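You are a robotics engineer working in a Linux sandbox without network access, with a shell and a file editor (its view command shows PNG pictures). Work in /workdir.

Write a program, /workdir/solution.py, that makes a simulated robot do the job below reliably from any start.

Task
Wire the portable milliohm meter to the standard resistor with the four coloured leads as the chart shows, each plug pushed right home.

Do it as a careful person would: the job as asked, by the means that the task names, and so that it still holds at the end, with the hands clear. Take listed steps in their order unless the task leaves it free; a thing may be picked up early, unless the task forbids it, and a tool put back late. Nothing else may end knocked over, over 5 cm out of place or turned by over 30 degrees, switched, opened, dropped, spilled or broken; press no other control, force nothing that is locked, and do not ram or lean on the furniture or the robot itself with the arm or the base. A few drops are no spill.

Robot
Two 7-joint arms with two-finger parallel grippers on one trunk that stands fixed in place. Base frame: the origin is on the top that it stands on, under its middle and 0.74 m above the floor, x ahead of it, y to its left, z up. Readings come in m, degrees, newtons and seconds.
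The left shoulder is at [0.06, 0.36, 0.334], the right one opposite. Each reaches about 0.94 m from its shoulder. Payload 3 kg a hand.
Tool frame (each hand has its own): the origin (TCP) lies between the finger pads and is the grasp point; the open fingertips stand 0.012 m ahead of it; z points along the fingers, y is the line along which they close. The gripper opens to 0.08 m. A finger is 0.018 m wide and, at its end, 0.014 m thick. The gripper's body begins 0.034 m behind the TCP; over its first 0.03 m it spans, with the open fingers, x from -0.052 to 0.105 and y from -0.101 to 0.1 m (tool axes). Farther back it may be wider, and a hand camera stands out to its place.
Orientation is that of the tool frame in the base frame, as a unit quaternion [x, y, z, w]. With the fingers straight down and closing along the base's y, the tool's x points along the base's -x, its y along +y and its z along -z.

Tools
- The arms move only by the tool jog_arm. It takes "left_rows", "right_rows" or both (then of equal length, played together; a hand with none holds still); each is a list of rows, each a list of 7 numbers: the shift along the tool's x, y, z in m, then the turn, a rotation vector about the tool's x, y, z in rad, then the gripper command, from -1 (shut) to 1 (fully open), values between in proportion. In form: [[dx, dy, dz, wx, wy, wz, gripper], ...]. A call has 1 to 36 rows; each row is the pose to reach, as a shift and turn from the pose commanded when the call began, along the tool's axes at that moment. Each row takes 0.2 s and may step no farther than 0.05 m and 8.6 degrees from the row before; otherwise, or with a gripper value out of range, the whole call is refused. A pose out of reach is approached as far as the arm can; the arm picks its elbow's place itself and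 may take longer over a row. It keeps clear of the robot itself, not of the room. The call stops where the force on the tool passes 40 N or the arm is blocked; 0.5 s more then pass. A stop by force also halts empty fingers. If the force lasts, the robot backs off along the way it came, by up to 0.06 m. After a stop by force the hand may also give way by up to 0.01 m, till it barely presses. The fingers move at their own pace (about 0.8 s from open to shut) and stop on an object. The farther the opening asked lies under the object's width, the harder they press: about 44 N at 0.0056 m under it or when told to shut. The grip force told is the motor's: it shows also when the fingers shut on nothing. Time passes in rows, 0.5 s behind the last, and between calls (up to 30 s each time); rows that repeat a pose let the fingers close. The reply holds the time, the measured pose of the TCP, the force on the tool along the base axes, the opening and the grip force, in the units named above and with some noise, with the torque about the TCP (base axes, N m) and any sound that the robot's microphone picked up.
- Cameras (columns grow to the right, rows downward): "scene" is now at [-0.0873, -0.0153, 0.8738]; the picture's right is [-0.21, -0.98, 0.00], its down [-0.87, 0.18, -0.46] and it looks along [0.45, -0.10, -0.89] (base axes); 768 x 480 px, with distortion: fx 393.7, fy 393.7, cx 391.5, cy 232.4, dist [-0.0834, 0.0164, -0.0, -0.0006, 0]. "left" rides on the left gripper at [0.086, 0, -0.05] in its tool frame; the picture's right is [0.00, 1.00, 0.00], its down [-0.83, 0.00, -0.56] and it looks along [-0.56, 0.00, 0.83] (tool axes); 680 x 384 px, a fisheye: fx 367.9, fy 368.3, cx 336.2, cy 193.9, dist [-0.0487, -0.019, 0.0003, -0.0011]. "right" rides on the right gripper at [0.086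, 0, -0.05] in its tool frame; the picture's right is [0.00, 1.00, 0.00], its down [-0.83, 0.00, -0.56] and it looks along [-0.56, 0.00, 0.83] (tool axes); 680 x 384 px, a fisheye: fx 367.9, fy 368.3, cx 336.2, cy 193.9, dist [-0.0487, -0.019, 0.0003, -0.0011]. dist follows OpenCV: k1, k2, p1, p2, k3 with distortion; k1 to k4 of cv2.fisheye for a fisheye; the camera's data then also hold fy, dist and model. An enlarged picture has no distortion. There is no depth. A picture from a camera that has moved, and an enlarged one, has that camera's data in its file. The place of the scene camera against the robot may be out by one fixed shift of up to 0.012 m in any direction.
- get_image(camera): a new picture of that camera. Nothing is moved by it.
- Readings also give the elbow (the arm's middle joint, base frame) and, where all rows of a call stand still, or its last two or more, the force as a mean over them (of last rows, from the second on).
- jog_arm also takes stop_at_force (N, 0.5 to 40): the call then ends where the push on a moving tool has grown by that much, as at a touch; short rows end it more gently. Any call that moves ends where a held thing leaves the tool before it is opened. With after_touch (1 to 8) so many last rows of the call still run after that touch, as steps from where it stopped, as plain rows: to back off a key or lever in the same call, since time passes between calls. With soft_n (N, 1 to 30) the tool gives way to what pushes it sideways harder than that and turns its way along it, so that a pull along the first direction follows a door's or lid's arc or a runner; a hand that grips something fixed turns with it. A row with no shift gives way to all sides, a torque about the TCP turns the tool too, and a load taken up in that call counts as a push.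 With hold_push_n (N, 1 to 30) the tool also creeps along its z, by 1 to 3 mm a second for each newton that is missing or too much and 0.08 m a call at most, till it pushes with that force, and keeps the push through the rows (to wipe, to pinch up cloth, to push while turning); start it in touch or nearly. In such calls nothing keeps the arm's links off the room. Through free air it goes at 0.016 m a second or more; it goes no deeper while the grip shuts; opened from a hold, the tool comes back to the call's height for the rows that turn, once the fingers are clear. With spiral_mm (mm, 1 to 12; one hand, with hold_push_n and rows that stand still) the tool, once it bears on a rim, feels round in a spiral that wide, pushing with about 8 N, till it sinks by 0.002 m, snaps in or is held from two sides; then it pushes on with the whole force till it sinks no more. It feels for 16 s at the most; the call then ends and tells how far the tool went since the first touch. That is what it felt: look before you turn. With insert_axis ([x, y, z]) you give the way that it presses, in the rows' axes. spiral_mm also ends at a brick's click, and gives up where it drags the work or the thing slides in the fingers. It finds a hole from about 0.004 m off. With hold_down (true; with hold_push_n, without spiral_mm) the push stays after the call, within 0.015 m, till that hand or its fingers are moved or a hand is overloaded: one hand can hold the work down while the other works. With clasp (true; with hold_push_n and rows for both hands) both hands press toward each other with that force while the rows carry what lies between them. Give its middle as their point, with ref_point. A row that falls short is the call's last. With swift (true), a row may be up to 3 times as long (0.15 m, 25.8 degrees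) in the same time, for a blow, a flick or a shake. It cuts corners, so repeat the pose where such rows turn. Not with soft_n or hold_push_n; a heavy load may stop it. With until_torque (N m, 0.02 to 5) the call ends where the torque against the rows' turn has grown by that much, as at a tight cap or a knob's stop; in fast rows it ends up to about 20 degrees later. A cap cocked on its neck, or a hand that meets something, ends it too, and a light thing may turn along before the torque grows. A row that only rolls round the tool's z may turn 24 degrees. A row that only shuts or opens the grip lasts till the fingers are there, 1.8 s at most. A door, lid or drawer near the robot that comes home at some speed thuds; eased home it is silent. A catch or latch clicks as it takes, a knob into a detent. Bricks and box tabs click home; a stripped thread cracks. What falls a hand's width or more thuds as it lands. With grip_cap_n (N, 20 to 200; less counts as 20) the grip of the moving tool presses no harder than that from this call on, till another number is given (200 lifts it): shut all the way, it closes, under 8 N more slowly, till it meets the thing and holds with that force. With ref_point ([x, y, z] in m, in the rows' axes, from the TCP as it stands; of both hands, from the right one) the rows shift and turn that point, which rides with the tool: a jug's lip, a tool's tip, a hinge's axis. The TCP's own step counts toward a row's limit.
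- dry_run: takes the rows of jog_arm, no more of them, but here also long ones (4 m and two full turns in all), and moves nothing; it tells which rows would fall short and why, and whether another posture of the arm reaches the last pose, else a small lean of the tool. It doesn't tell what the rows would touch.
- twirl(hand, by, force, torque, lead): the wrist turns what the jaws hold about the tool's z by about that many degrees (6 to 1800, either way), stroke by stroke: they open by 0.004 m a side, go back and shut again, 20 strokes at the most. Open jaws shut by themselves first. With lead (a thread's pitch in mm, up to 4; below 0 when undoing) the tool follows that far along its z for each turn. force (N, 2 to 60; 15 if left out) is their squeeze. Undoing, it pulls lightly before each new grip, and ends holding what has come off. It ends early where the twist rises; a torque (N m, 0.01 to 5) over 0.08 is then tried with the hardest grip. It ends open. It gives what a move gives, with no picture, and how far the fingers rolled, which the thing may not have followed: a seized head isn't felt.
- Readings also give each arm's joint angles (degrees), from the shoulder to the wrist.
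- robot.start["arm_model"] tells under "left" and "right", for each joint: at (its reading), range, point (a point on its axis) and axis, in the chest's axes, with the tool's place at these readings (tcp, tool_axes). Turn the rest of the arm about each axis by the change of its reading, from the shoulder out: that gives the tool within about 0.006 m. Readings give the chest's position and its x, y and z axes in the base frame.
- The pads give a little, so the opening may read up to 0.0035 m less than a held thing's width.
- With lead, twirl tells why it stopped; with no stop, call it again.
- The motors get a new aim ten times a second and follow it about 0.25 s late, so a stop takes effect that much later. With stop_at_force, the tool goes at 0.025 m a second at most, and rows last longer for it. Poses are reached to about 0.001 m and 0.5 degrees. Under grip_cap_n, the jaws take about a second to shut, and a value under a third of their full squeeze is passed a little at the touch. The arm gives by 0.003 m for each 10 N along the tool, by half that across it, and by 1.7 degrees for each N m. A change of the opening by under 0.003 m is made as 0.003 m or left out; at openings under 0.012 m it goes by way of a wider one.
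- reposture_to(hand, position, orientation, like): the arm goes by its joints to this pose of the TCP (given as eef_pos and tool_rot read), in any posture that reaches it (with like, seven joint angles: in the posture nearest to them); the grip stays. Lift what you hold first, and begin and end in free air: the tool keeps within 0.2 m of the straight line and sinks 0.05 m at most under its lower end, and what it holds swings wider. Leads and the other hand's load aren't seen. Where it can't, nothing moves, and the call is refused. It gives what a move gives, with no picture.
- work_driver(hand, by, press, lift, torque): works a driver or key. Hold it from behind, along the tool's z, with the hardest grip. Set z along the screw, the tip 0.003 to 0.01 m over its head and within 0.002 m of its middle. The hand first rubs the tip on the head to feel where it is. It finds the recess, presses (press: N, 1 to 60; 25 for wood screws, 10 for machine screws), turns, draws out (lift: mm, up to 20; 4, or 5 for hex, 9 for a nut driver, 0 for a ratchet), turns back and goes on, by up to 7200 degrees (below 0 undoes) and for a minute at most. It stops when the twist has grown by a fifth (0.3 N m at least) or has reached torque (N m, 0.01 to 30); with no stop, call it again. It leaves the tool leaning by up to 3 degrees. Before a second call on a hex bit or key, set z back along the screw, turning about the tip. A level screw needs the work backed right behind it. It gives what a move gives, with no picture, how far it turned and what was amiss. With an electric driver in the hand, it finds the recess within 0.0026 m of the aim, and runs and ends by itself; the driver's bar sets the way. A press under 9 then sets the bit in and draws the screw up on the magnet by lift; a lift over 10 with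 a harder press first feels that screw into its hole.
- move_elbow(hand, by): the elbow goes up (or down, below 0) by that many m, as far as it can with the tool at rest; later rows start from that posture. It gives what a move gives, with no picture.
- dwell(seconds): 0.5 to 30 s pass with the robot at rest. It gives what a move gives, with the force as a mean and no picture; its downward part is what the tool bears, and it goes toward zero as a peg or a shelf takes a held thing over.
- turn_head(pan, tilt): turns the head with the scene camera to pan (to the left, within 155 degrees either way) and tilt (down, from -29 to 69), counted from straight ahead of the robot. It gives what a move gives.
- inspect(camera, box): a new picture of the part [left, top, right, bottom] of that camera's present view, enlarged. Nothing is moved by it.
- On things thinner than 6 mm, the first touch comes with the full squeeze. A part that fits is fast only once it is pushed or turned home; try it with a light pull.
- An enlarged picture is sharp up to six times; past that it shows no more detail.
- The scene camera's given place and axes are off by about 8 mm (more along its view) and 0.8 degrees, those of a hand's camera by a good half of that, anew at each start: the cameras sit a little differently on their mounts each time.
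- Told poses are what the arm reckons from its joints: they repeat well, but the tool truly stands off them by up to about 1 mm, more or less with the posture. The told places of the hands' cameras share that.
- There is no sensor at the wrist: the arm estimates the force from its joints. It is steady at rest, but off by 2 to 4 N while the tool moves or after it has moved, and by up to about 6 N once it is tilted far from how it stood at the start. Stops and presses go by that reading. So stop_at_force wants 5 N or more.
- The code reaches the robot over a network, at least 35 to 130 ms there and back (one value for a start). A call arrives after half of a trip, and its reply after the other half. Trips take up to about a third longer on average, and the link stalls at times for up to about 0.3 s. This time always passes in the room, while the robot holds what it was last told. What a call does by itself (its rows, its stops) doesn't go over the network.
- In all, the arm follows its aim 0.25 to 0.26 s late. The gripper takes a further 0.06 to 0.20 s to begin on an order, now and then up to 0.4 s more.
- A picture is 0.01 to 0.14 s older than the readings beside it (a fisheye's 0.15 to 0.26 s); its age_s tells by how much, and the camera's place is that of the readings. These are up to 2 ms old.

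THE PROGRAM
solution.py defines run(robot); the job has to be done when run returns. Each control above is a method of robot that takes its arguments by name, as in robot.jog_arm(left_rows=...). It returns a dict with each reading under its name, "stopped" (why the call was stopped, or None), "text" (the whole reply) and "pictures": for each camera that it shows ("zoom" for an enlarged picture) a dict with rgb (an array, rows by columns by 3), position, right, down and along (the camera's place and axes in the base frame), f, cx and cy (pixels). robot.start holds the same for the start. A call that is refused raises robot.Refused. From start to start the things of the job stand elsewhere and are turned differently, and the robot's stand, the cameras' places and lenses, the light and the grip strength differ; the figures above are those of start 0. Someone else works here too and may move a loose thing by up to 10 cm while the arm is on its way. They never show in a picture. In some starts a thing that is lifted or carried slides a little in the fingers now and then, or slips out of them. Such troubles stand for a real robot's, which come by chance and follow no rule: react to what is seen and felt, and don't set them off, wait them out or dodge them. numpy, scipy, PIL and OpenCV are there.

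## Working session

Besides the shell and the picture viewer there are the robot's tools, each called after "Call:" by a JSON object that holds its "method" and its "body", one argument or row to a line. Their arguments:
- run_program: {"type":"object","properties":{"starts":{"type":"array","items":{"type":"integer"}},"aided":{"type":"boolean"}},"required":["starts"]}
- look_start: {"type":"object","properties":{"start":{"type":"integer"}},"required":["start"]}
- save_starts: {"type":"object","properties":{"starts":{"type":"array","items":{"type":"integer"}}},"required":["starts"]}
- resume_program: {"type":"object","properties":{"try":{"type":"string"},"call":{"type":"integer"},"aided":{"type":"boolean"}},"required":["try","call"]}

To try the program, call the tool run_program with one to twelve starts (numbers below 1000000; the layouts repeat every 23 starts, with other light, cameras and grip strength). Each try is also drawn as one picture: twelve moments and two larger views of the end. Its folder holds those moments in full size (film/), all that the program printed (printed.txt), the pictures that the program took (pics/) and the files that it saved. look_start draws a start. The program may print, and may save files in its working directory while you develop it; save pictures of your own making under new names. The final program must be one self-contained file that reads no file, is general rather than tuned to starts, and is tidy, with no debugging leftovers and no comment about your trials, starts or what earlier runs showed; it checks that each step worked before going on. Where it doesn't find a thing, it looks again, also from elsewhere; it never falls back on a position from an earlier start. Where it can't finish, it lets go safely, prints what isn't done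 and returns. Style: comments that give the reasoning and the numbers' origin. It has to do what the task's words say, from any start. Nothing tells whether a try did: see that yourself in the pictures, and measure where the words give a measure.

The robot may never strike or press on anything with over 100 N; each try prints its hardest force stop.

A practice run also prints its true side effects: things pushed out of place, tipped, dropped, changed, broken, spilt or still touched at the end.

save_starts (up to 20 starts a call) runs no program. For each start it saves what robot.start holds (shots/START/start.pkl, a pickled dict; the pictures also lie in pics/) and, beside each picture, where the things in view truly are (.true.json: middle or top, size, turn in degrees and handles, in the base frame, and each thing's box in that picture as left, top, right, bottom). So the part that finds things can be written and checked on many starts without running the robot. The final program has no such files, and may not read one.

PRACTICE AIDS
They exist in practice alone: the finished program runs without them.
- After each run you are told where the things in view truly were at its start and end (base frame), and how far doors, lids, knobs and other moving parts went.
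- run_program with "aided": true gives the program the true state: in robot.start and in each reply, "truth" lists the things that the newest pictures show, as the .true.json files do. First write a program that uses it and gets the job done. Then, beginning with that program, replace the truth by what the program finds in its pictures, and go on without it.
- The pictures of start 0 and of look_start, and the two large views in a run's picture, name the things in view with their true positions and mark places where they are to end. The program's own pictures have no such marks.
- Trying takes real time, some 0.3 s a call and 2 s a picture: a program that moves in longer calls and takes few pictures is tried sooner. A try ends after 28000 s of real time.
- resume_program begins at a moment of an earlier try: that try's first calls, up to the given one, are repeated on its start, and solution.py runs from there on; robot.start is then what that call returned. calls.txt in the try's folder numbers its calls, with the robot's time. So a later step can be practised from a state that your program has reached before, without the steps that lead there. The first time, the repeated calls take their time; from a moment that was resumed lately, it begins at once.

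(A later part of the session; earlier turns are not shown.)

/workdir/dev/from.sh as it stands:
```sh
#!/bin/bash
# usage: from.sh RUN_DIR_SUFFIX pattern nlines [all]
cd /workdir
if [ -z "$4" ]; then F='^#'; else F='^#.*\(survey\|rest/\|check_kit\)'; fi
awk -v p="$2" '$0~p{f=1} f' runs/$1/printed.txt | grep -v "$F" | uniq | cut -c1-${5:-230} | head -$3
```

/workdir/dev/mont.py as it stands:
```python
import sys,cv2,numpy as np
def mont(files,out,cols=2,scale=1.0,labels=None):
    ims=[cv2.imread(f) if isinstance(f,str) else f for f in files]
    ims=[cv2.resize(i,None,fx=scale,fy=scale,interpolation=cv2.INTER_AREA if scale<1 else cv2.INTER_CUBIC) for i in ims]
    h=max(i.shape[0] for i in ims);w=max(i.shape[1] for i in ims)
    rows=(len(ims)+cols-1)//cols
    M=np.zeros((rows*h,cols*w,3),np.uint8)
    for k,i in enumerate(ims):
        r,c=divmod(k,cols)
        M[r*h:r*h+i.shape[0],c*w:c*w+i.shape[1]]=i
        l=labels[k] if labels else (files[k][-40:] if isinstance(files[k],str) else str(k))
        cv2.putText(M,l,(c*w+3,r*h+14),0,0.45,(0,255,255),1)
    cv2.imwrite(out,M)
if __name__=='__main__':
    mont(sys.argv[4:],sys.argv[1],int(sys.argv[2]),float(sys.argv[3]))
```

View /tmp/m.png

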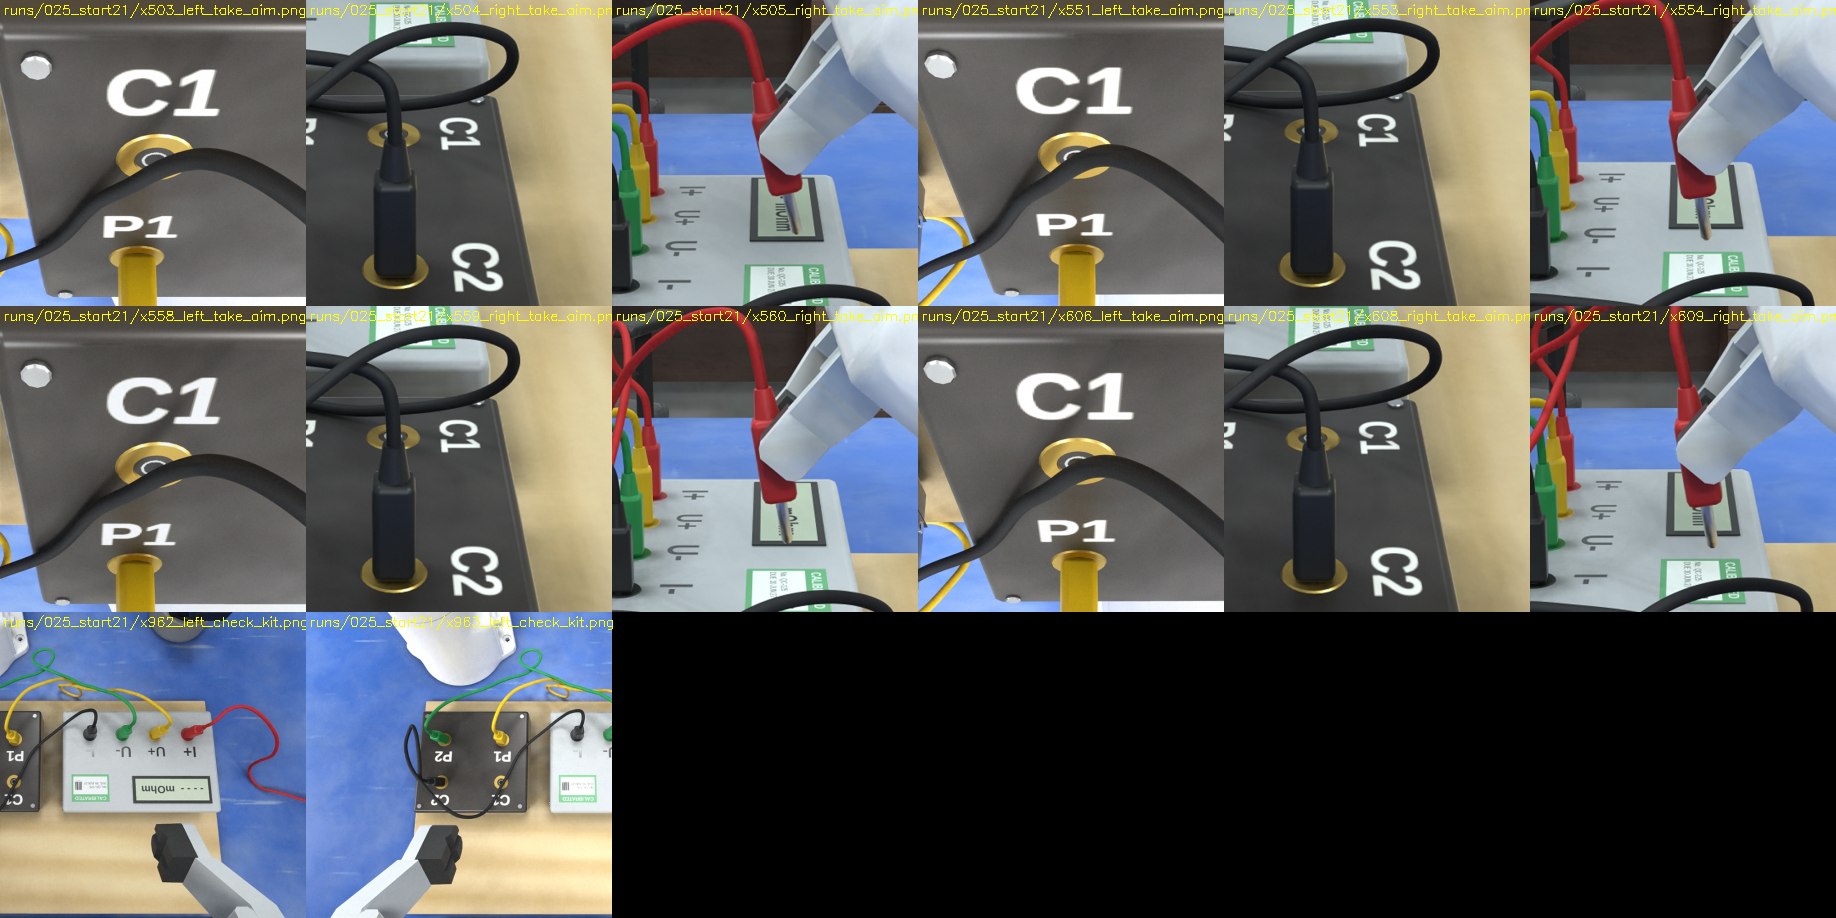

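```bash
cd /workdir && bash dev/from.sh 025_start13 "===== black I-" 140 all 215 | grep -v "dwel\|^      T" ; 
```

```text
===== black I- right
#437 carry_second/jog_ t=651.2 w=1414 r 20  [0.396, -0.2017, 0.3889] F [-0.2, 1.1, -0.4] w 0.0112 q [72, -13, -50, 119, 6, 106, -154] 
#438 carry_second/jog_ t=654.6 w=1431 r 14  [0.2921, -0.0207, 0.2095] F [-1.5, 0.1, -1.5] w 0.0112 q [76, 2, -34, 136, 34, 73, -147] 
#439 connect/jog_ t=656.3 w=1440 r 2  [0.2914, -0.0188, 0.1642] F [0.0, -0.2, -0.6] w 0.0112 q [76, 9, -32, 137, 38, 68, -152] 
#440 connect/repo t=659.0 w=1445 l 0  [0.3617, 0.1652, 0.2705] F [3.6, -0.5, 1.1] w 0.0799 q [-35, 9, 29, 155, 79, 106, 18] 
#441 connect/jog_ t=660.1 w=1446 l 3  [0.318, 0.1919, 0.1755] F [4.1, -1.7, 1.4] w 0.0799 q [-35, 28, 22, 154, 66, 97, 4] 
#442 enter/jog_ t=660.9 w=1449 r 1  [0.2915, -0.0196, 0.1649] F [0.6, -0.2, -0.6] w 0.0112 q [75, 8, -32, 137, 38, 69, -153] 
#444 take_aim/insp t=662.0 w=1452 x444_right_take_aim
#446 take_aim/insp t=663.2 w=1455 x446_left_take_aim
#447 take_aim/insp t=663.2 w=1457 x447_left_take_aim
SEEN 44 s52 [-0.6 13. ] own [array([ 0.6, -1.1])] acr 1 
#448 enter/jog_ t=665.1 w=1465 r 5  [0.2915, -0.019, 0.1125] F [-0.3, 0.5, -0.7] w 0.0112 q [76, 21, -32, 131, 40, 74, -164] 
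#450 sideways_error/insp t=666.2 w=1470 x450_right_sideways_error
SIDE 0.3 1.2 0.62 True
#451 enter/jog_ t=667.1 w=1474 r 1  [0.2911, -0.0182, 0.1121] F [-0.9, 0.5, 2.2] w 0.0112 q [76, 21, -31, 131, 41, 74, -165] 
#452 enter/jog_ t=668.3 w=1483 r 8 {'stop_at_force': 6.0} [0.2919, -0.0178, 0.1116] F [0.8, -0.1, 3.6] w 0.0112 q [75, 21, -31, 131, 41, 73, -165] ["stopped in row 3 (right hand): the force on the tool changed by as
LEFT [ 0.5  0.5 19.6]
#453 enter/jog_ t=669.3 w=1488 r 2  [0.291, -0.02, 0.1632] F [0.7, -0.2, -0.2] w 0.0112 q [77, 9, -34, 137, 38, 69, -152] 
#455 take_aim/insp t=670.3 w=1492 x455_right_take_aim
#456 take_aim/insp t=670.3 w=1493 x456_left_take_aim
#457 take_aim/insp t=670.3 w=1495 x457_left_take_aim
SEEN 43 s50 [-1.  12.6] own [array([ 0.6, -1. ])] acr 1 
#458 enter/jog_ t=672.4 w=1502 r 5  [0.2924, -0.0193, 0.1127] F [0.2, 0.4, 0.2] w 0.0112 q [76, 21, -32, 131, 40, 73, -164] 
#460 sideways_error/insp t=673.5 w=1506 x460_right_sideways_error
SIDE 0.4 0.8 0.77 True
#461 enter/jog_ t=674.4 w=1509 r 1  [0.2933, -0.0183, 0.1107] F [-0.5, 0.4, -0.5] w 0.0112 q [76, 22, -32, 130, 40, 73, -165] 
#462 enter/jog_ t=676.6 w=1520 r 7 {'stop_at_force': 6.0} [0.2922, -0.0182, 0.1027] F [0.3, 0.6, -1.1] w 0.0112 q [75, 23, -31, 130, 41, 72, -165] ["stopped in row 7 (right hand): the force on the tool changed by as
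LEFT [-0.6  0.3 11.2]
#463 push_home/jog_ t=678.4 w=1530 r 8 {'stop_at_force': 12.0} [0.2919, -0.018, 0.0977] F [-1.6, 0.5, 1.0] w 0.0112 q [75, 23, -30, 131, 42, 72, -166] ["stopped in row 6 (right hand): the force on the tool changed b
#464 press/jog_ t=680.2 w=1537 r 6 {'hold_push_n': 30.0} [0.2932, -0.0176, 0.0941] F [-5.2, -5.8, 28.4] w 0.0112 q [74, 24, -30, 130, 42, 72, -166] 
#465 press/jog_ t=681.9 w=1543 r 6 {'hold_push_n': 30.0} [0.2932, -0.0177, 0.094] F [-5.9, -4.3, 30.6] w 0.0112 q [74, 24, -30, 130, 42, 72, -166] 
#466 press/jog_ t=682.7 w=1545 r 1  [0.2931, -0.0177, 0.094] F [-2.2, 0.3, 9.9] w 0.0112 q [74, 24, -30, 130, 42, 72, -166] 
#467 let_go/jog_ t=684.3 w=1551 r 2  [0.2931, -0.0177, 0.094] F [0.4, 0.4, 0.5] w 0.0221 q [74, 24, -30, 130, 42, 72, -166] 
#468 let_go/jog_ t=685.1 w=1552 r 1  [0.3199, -0.0181, 0.12] F [-0.4, -0.4, 0.6] w 0.0221 q [72, 22, -31, 127, 38, 75, -164] 
#469 push_home/jog_ t=686.1 w=1553 r 2  [0.3119, -0.0183, 0.1282] F [0.6, 1.1, -0.4] w 0.0221 q [77, 14, -32, 135, 34, 62, -159] 
#471 push_home/insp t=687.2 w=1555 x471_right_push_home
GAP 1.3 
#472 push_home/jog_ t=689.5 w=1558 r 8 {'stop_at_force': 10.0} [0.2918, -0.0189, 0.0966] F [1.0, 0.9, -0.3] w 0.0221 q [77, 17, -29, 137, 38, 58, -161] 
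#473 push_home/jog_ t=690.7 w=1561 r 2  [0.2918, -0.0188, 0.0967] F [0.7, 1.1, -0.2] w 0.0112 q [77, 17, -29, 137, 38, 58, -161] 
#474 press/jog_ t=692.5 w=1569 r 6 {'hold_push_n': 30.0} [0.2923, -0.0179, 0.0961] F [-5.7, -3.3, 30.4] w 0.0112 q [77, 18, -29, 136, 38, 59, -162] 
#475 press/jog_ t=694.2 w=1575 r 6 {'hold_push_n': 30.0} [0.2924, -0.0178, 0.0961] F [-5.0, -2.9, 27.3] w 0.0112 q [77, 18, -29, 136, 38, 59, -162] 
#476 press/jog_ t=695.0 w=1578 r 1  [0.2922, -0.018, 0.0961] F [-1.5, 0.0, 10.5] w 0.0112 q [77, 18, -28, 137, 38, 58, -162] 
#477 let_go/jog_ t=696.8 w=1584 r 2  [0.2922, -0.0181, 0.0961] F [-0.4, -0.3, -1.0] w 0.0221 q [77, 17, -28, 137, 38, 58, -162] 
#478 let_go/jog_ t=697.6 w=1585 r 1  [0.3126, -0.0189, 0.1259] F [1.0, -0.2, -0.8] w 0.0221 q [76, 15, -30, 135, 33, 62, -159] 
#479 push_home/jog_ t=698.4 w=1586 r 1  [0.3132, -0.0172, 0.1274] F [0.5, -0.9, -0.5] w 0.0221 q [75, 15, -30, 134, 34, 62, -159] 
#481 push_home/insp t=699.5 w=1588 x481_right_push_home
GAP 1.0 
#482 connect/jog_ t=701.2 w=1590 r 5  [0.3114, -0.0168, 0.2683] F [0.7, -0.1, -1.4] w 0.0221 q [74, -3, -29, 131, 21, 77, -144] 
BARE ['I+'] [0.3172 0.0493 0.0076]
BARE ['C1'] [ 0.3173 -0.1609  0.0361]
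SURVEY 1 0.31 [('red', [0.306, 0.31, 0.006], -100, 0.75), ('red', [0.223, 0.143, 0.043], -70, 0.61), ('red', [0.396, 0.164, 0.038], -20, 0.32), ('black', [0.374, 0.163, 0.065], -170, 0.65)]
OPTION Plug 3.9 [0.306 0.31  0.006] left 0.0 43.0 0.0
#502 approach/jog_ t=730.3 w=1630 l 16  [0.3726, 0.2823, 0.2099] F [-1.8, 0.1, 1.4] w 0.0303 q [53, -18, -20, 158, -48, 70, -35] 
#503 approach/dry_ t=730.3 w=1630 every row is in reach
#504 approach/jog_ t=737.7 w=1638 l 9 {'stop_at_force': 15.0} [0.3041, 0.2991, 0.0562] F [1.5, -0.2, 2.2] w 0.0303 q [51, 8, -18, 165, -59, 44, -11] 
#506 look_closely/insp t=738.8 w=1640 x506_left_look_closely
#507 take/jog_ t=740.2 w=1641 l 3  [0.3029, 0.2992, 0.0333] F [1.0, 0.3, 3.5] w 0.0241 q [55, 14, -22, 164, -66, 39, -7] 
#508 take/jog_ t=741.5 w=1643 l 4 {'stop_at_force': 8.0} [0.3038, 0.2985, 0.0165] F [0.2, 0.0, 1.7] w 0.0241 q [55, 18, -21, 163, -68, 37, -3] 
#509 take/jog_ t=742.9 w=1646 l 2  [0.3038, 0.2984, 0.0164] F [0.5, 0.4, 1.5] w 0.0112 q [55, 19, -21, 162, -67, 37, -3] 
===== red I+ left
#510 carry_first/jog_ t=747.0 w=1674 l 16  [0.3849, 0.4084, 0.5793] F [0.9, 0.4, 1.1] w 0.0112 q [54, -51, -28, 118, -33, 108, -94] 
#511 carry_first/move t=748.7 w=1681 l 0  [0.3854, 0.4081, 0.5791] F [0.9, 0.1, 0.8] w 0.0112 q [17, -42, -11, 120, -17, 97, -113] 
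#512 carry_first/jog_ t=750.7 w=1689 l 7  [0.4638, 0.5156, 0.58] F [1.3, 1.2, -0.2] w 0.0109 q [27, -25, -35, 102, -14, 99, -158] 
#513 carry_first/jog_ t=752.4 w=1696 l 6  [0.462, 0.5155, 0.4693] F [-0.3, 0.5, -0.2] w 0.0109 q [25, -30, -36, 122, -17, 84, -155] 
#514 carry_first/get_ t=752.4 w=1697 x514_scene_carry_first
HANG [0.4019 0.4457 0.006 ] -75 [   0.4631    0.5157    0.58   -150.        0.    ] 0.0
#515 carry_first/jog_ t=756.4 w=1714 l 16  [0.2912, 0.1215, 0.2103] F [2.1, 0.5, 1.0] w 0.0109 q [49, -10, -23, 152, 37, 71, -145] 
#516 connect/jog_ t=757.4 w=1718 l 2  [0.2908, 0.1223, 0.1637] F [0.8, 0.3, 3.2] w 0.0109 q [50, -3, -22, 152, 41, 66, -152] 
#517 connect/repo t=759.9 w=1724 r 0  [0.386, -0.0621, 0.2706] F [-0.3, -2.0, -1.5] w 0.0221 q [-25, 17, 39, 139, 73, 95, 30] 
#518 connect/jog_ t=761.4 w=1727 r 2  [0.3855, -0.0634, 0.2093] F [-1.9, -0.6, -0.5] w 0.0799 q [-23, 28, 36, 137, 69, 89, 24] 
#519 enter/jog_ t=762.2 w=1729 l 1  [0.2905, 0.1215, 0.1637] F [0.7, 0.5, 2.4] w 0.0109 q [50, -3, -22, 152, 41, 66, -152] 
#521 take_aim/insp t=763.3 w=1732 x521_left_take_aim
#523 take_aim/insp t=764.5 w=1735 x523_right_take_aim
#524 take_aim/insp t=764.5 w=1737 x524_right_take_aim
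SEEN 48 s54 [ 1.2 15.6] own [array([ 0.6, -0. ])] acr 1 
#525 enter/jog_ t=766.8 w=1748 l 7  [0.2934, 0.1168, 0.1163] F [1.5, -0.4, 1.9] w 0.0109 q [51, 13, -17, 140, 29, 73, -168] 
#527 sideways_error/insp t=767.9 w=1753 x527_left_sideways_error
SIDE -1.2 0.6 0.62 True
#528 enter/jog_ t=768.8 w=1758 l 1  [0.2932, 0.1177, 0.1141] F [0.6, -1.1, 5.0] w 0.0109 q [51, 14, -17, 140, 29, 73, -168] 
#529 enter/jog_ t=769.9 w=1767 l 8 {'stop_at_force': 6.0} [0.2935, 0.1171, 0.1139] F [1.8, 0.6, 6.5] w 0.0109 q [51, 14, -17, 140, 29, 72, -167] ["stopped in row 3 (left hand): the force on the tool changed by as mu
LEFT [ 0.5 -1.2 19.5]
#530 enter/jog_ t=771.3 w=1775 l 4  [0.2903, 0.1235, 0.1638] F [1.0, 0.7, 0.6] w 0.0109 q [47, -2, -20, 152, 41, 67, -152] 
#532 take_aim/insp t=772.4 w=1780 x532_left_take_aim
#533 take_aim/insp t=772.4 w=1781 x533_right_take_aim
#534 take_aim/insp t=772.4 w=1783 x534_right_take_aim
SEEN 47 s54 [ 1.  15.7] own [array([ 0.3, -0.1])] acr 1 
#535 enter/jog_ t=774.8 w=1792 l 7  [0.2943, 0.116, 0.1153] F [0.6, 0.7, 2.1] w 0.0109 q [49, 13, -15, 141, 29, 72, -167] 
#537 sideways_error/insp t=775.9 w=1796 x537_left_sideways_error
SIDE -0.8 0.8 0.54 True
#538 enter/jog_ t=776.9 w=1801 l 1  [0.2946, 0.1182, 0.1143] F [-1.1, 0.0, 3.1] w 0.0109 q [49, 13, -15, 141, 28, 72, -167] 
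#539 enter/jog_ t=778.0 w=1809 l 8 {'stop_at_force': 6.0} [0.2947, 0.1178, 0.1139] F [0.8, -0.3, 5.2] w 0.0109 q [49, 13, -15, 140, 28, 72, -167] ["stopped in row 3 (left hand): the force on the tool changed by as m
LEFT [ 0.2 -0.4 19.4]
#540 enter/jog_ t=779.4 w=1818 l 4  [0.2903, 0.1229, 0.164] F [0.2, 0.4, 1.3] w 0.0109 q [45, -3, -18, 153, 42, 66, -152] 
#542 take_aim/insp t=780.5 w=1821 x542_left_take_aim
#543 take_aim/insp t=780.5 w=1823 x543_right_take_aim
#544 take_aim/insp t=780.5 w=1824 x544_right_take_aim
SEEN 47 s54 [ 0.8 15.7] own [array([0.6, 0.1])] acr 1 
#545 enter/jog_ t=783.0 w=1834 l 7  [0.2915, 0.116, 0.1152] F [1.3, -1.1, 2.2] w 0.0109 q [47, 13, -13, 141, 28, 71, -167] 
#547 sideways_error/insp t=784.0 w=1839 x547_left_sideways_error
```

```bash
cd /workdir && python3 dev/mont.py /tmp/m.png 6 0.45 $(ls runs/025_start13/x*{check_kit,sideways_error,push_home}.png | sort | tail -26 | head -24)
```

```text
(no output)
```

View /tmp/m.png

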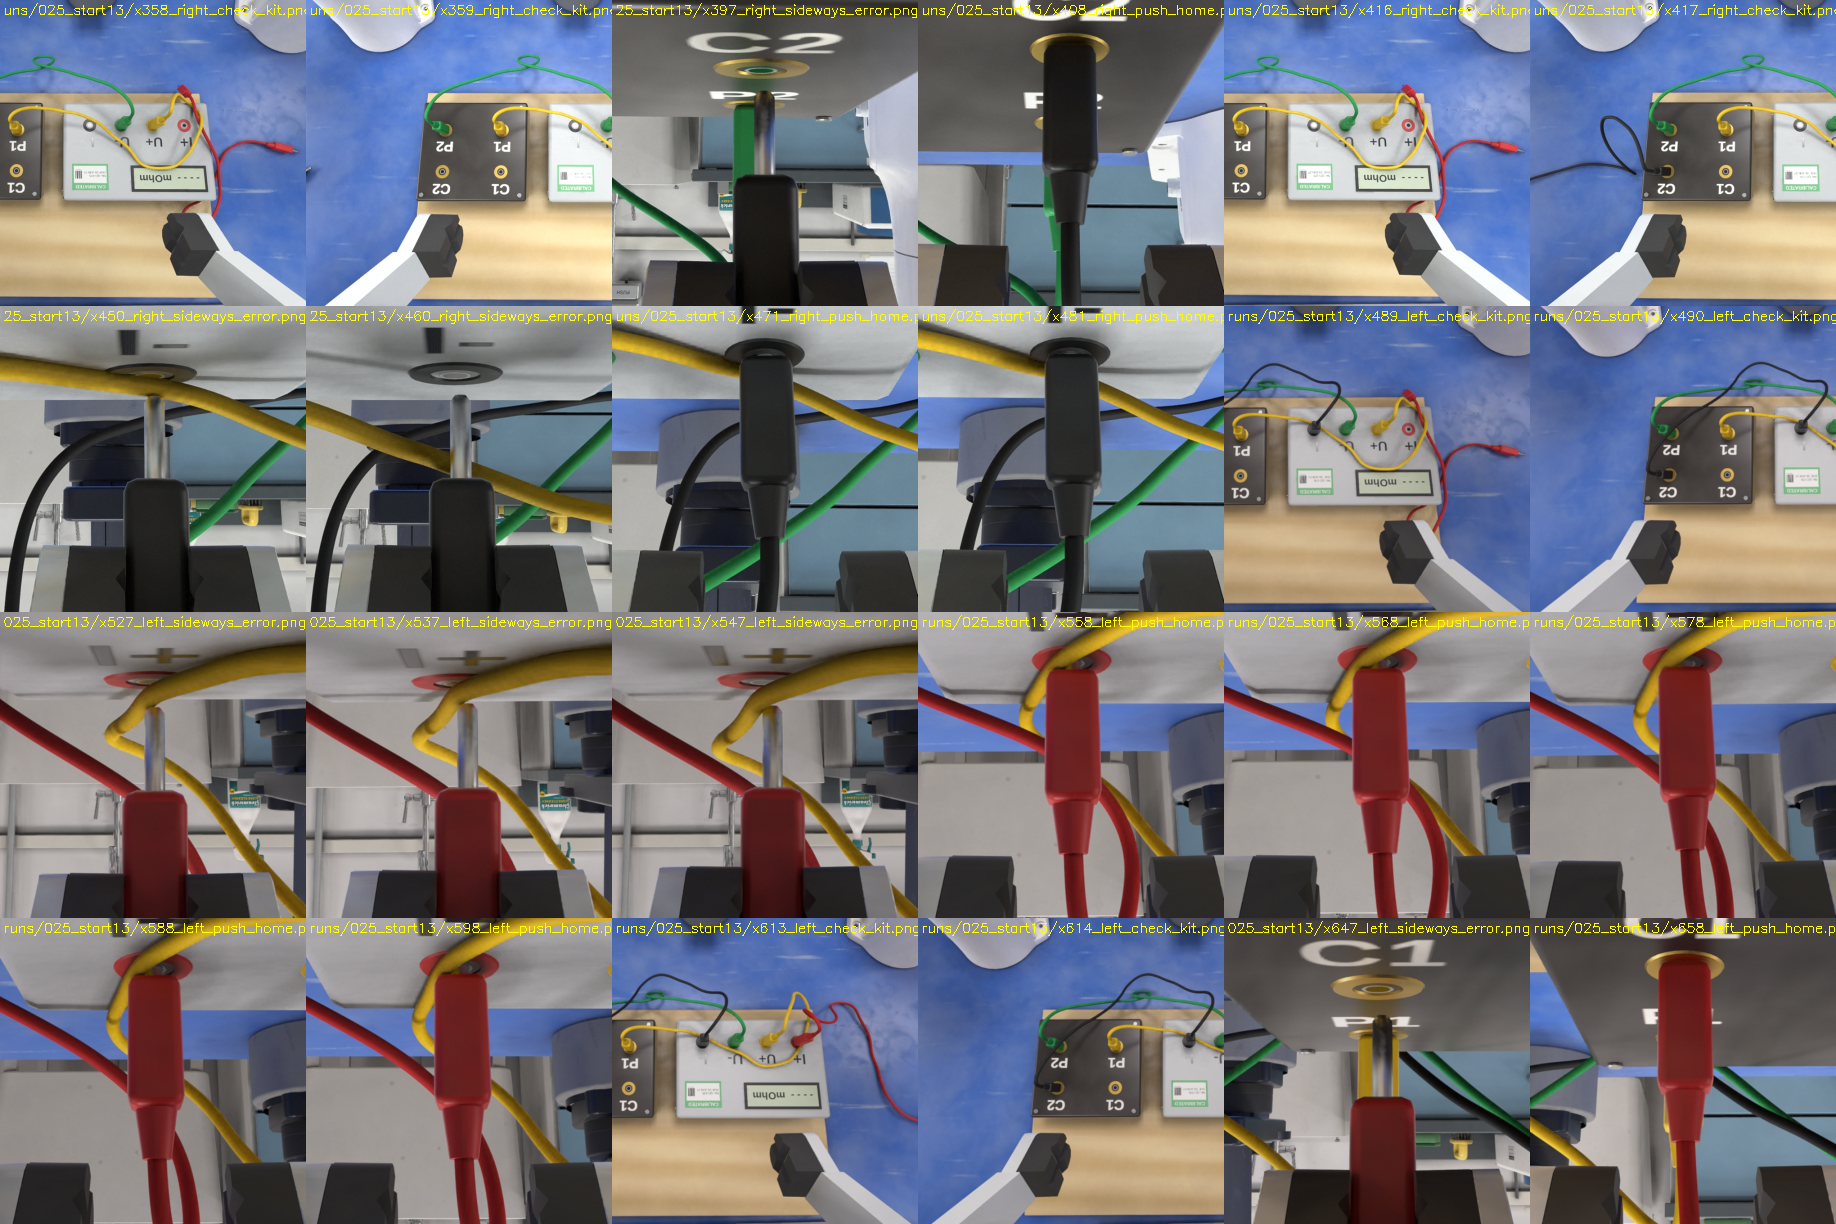

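```bash
cd /workdir && ls runs/025_start5/film | tail -3; python3 dev/mont.py /tmp/m.png 4 0.68 $(for s in 5 7 19 21 1 9 0 17; do ls runs/025_start$s/x*check_kit.png | sort -V | tail -1; done)
```

```text
09_966s.png
10_1130s.png
11_1317s.png
```

View /tmp/m.png

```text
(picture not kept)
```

```bash
cd /workdir && cat > dev/t31.py <<'E'
import glob,sys
for p in sys.argv[1:]:
  for run in sorted(glob.glob(p)):
    b=[];out=[]
    for l in open(run+'/printed.txt'):
        if l.startswith(('BARE','MOVED','OUT')): b.append(l)
        if l.startswith('====='):
            n=l.split()[2]
            if len(b)>1 and "'%s'"%n not in b[-1]+b[-2]: out.append(n)
    print(run,out)
E
python3 dev/t31.py 'runs/022*' 'runs/025*'; grep "^#49[0-9] " runs/025_start21/printed.txt | cut -c1-200
```

```text
runs/022_start1 []
runs/022_start11 []
runs/022_start12 []
runs/022_start14 []
runs/022_start15 []
runs/022_start16 ['U-']
runs/022_start18 []
runs/022_start19 []
runs/022_start20 []
runs/022_start22 []
runs/022_start5 []
runs/022_start8 []
runs/025_start0 []
runs/025_start1 []
runs/025_start11 []
runs/025_start13 ['I-']
runs/025_start17 []
runs/025_start19 ['C1']
runs/025_start21 ['C1', 'C1', 'C1', 'C1', 'C1', 'C1', 'C1', 'C1', 'C1', 'C1']
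runs/025_start3 []
runs/025_start5 []
runs/025_start7 []
runs/025_start8 []
runs/025_start9 []
#490 carry_second/jog_ t=728.7 w=1806 l 14  [0.3062, -0.2706, 0.2103] F [0.5, -1.3, -1.1] w 0.0114 q [89, 54, -49, 71, 65, 103, -141] 
#491 connect/jog_ t=729.6 w=1811 l 2  [0.3068, -0.2694, 0.1638] F [-0.3, -2.8, -0.4] w 0.0114 q [88, 57, -46, 73, 66, 99, -143] 
#492 connect/repo t=731.8 w=1817 r 0  [0.2981, -0.5607, 0.2701] F [-0.3, -2.4, -3.0] w 0.0795 q [-95, 30, 32, 126, 33, 126, 29] 
#493 connect/jog_ t=733.5 w=1822 r 2  [0.296, -0.562, 0.1907] F [0.0, -3.0, -2.3] w 0.0795 q [-93, 42, 29, 122, 27, 118, 27] 
#494 enter/jog_ t=734.4 w=1825 l 1  [0.3072, -0.2705, 0.1648] F [-0.8, -2.7, -0.3] w 0.0114 q [88, 57, -46, 72, 66, 99, -143] 
#495 take_aim/dwel t=735.5 w=1828 None
#496 take_aim/insp t=735.5 w=1829 x496_left_take_aim
#497 take_aim/dwel t=736.6 w=1831 None
#498 take_aim/insp t=736.6 w=1833 x498_right_take_aim
#499 take_aim/insp t=736.6 w=1835 x499_right_take_aim
```

View /workdir/runs/025_start5/film.png

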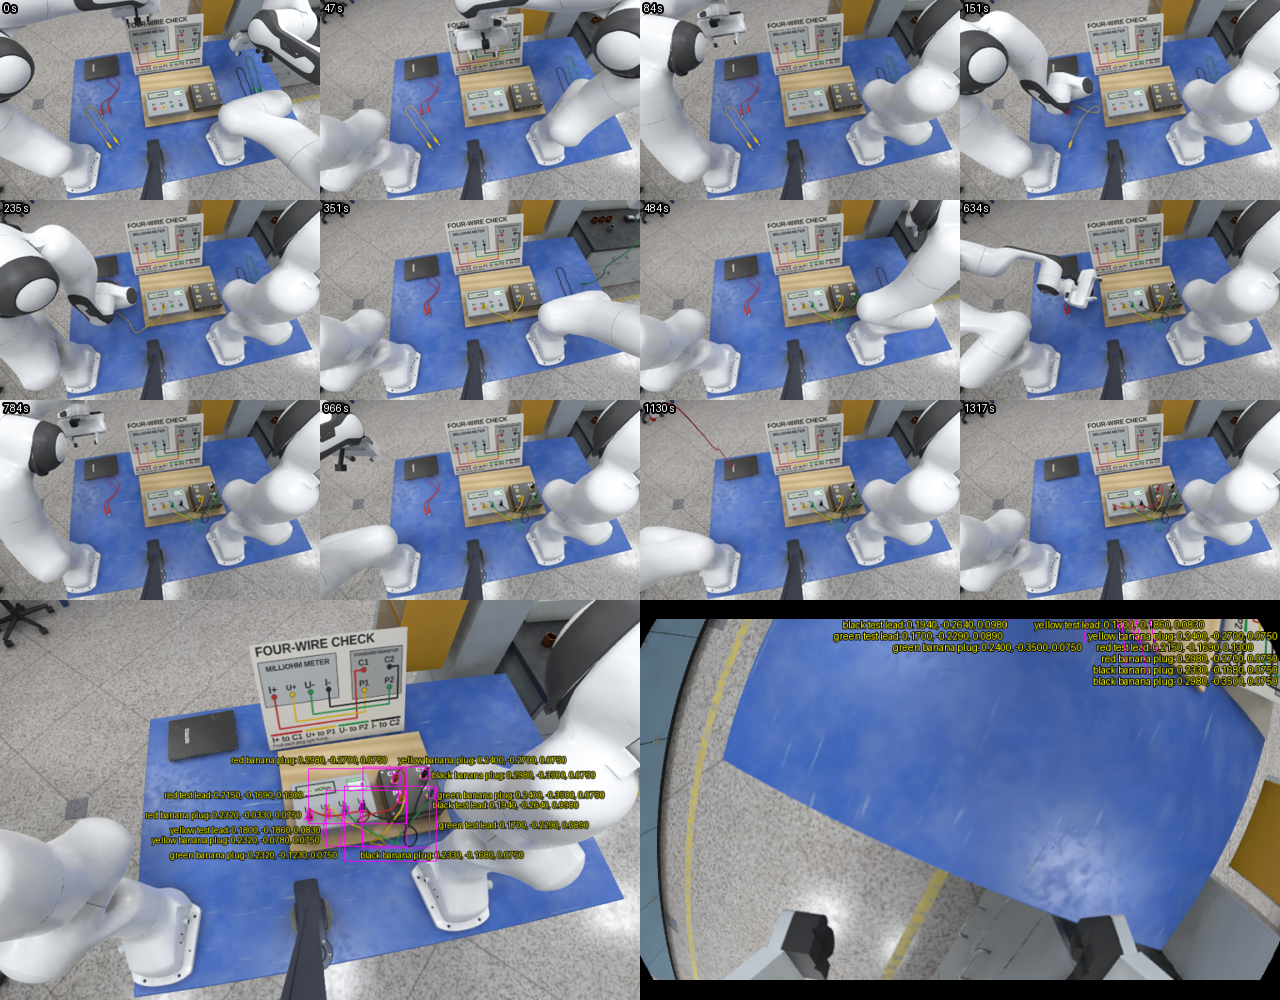

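```bash
cd /workdir && grep -v "^ *$" runs/025_start5/printed.txt | tail -16 | cut -c1-220; ls runs/025_start5 | grep -v "^x"; ls runs/025_start5/film
```

```text
GAP -0.4 snap
#882 connect/jog_ t=1298.3 w=5443 l 5  [0.3261, -0.2702, 0.267] F [1.6, 0.9, -0.3] w 0.022 q [64, 39, -7, 72, 31, 88, -128] 
#883 rest/jog_ t=1301.0 w=5459 l 6  [0.2076, -0.07, 0.271] F [1.3, 0.0, 0.1] w 0.022 q [68, -2, -8, 131, 29, 71, -133] 
#884 rest/repo t=1303.8 w=5479 l 0  [0.4199, 0.3784, 0.3344] F [0.1, 0.2, -0.6] w 0.022 q [-2, -34, -1, 151, 0, 63, -60] 
#885 rest/repo t=1306.3 w=5495 l 0  [0.212, 0.6862, 0.3342] F [0.4, 0.4, -1.0] w 0.022 q [-63, -20, -2, 137, 0, 83, 1] 
#886 check_kit/jog_ t=1307.4 w=5502 r 2  [0.2956, -0.5605, 0.2698] F [2.2, -0.4, 0.6] w 0.0801 q [-94, 30, 30, 126, 33, 126, 28] 
#887 check_kit/repo t=1311.6 w=5529 r 0  [0.3342, -0.2049, 0.2981] F [3.4, -0.2, 1.8] w 0.0801 q [27, -11, -6, 136, 13, 97, 17] 
#888 check_kit/dwel t=1312.7 w=5537 None
#889 check_kit/insp t=1312.7 w=5539 x889_right_check_kit
      T [0.298, -0.27, 0.075] -1 0 | [0.232, -0.033, 0.075] -180 0
BARE [] [ 0.2667 -0.1003  0.0205]
#890 check_kit/insp t=1312.7 w=5542 x890_right_check_kit
      T [0.298, -0.27, 0.075] -1 0 | [0.232, -0.033, 0.075] -180 0
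BARE [] [ 0.2667 -0.3105  0.0632]
#891 rest/repo t=1316.5 w=5565 r 0  [0.2121, -0.686, 0.3341] F [3.2, 2.2, 1.1] w 0.0801 q [-63, -20, -2, 137, 0, 83, 0] 
WALL 5565 SIM 1316.5
calls.txt
film
film.png
pics
printed.txt
solution.py
00_0s.png
01_47s.png
02_84s.png
03_151s.png
04_235s.png
05_351s.png
06_484s.png
07_634s.png
08_784s.png
09_966s.png
10_1130s.png
11_1317s.png
```

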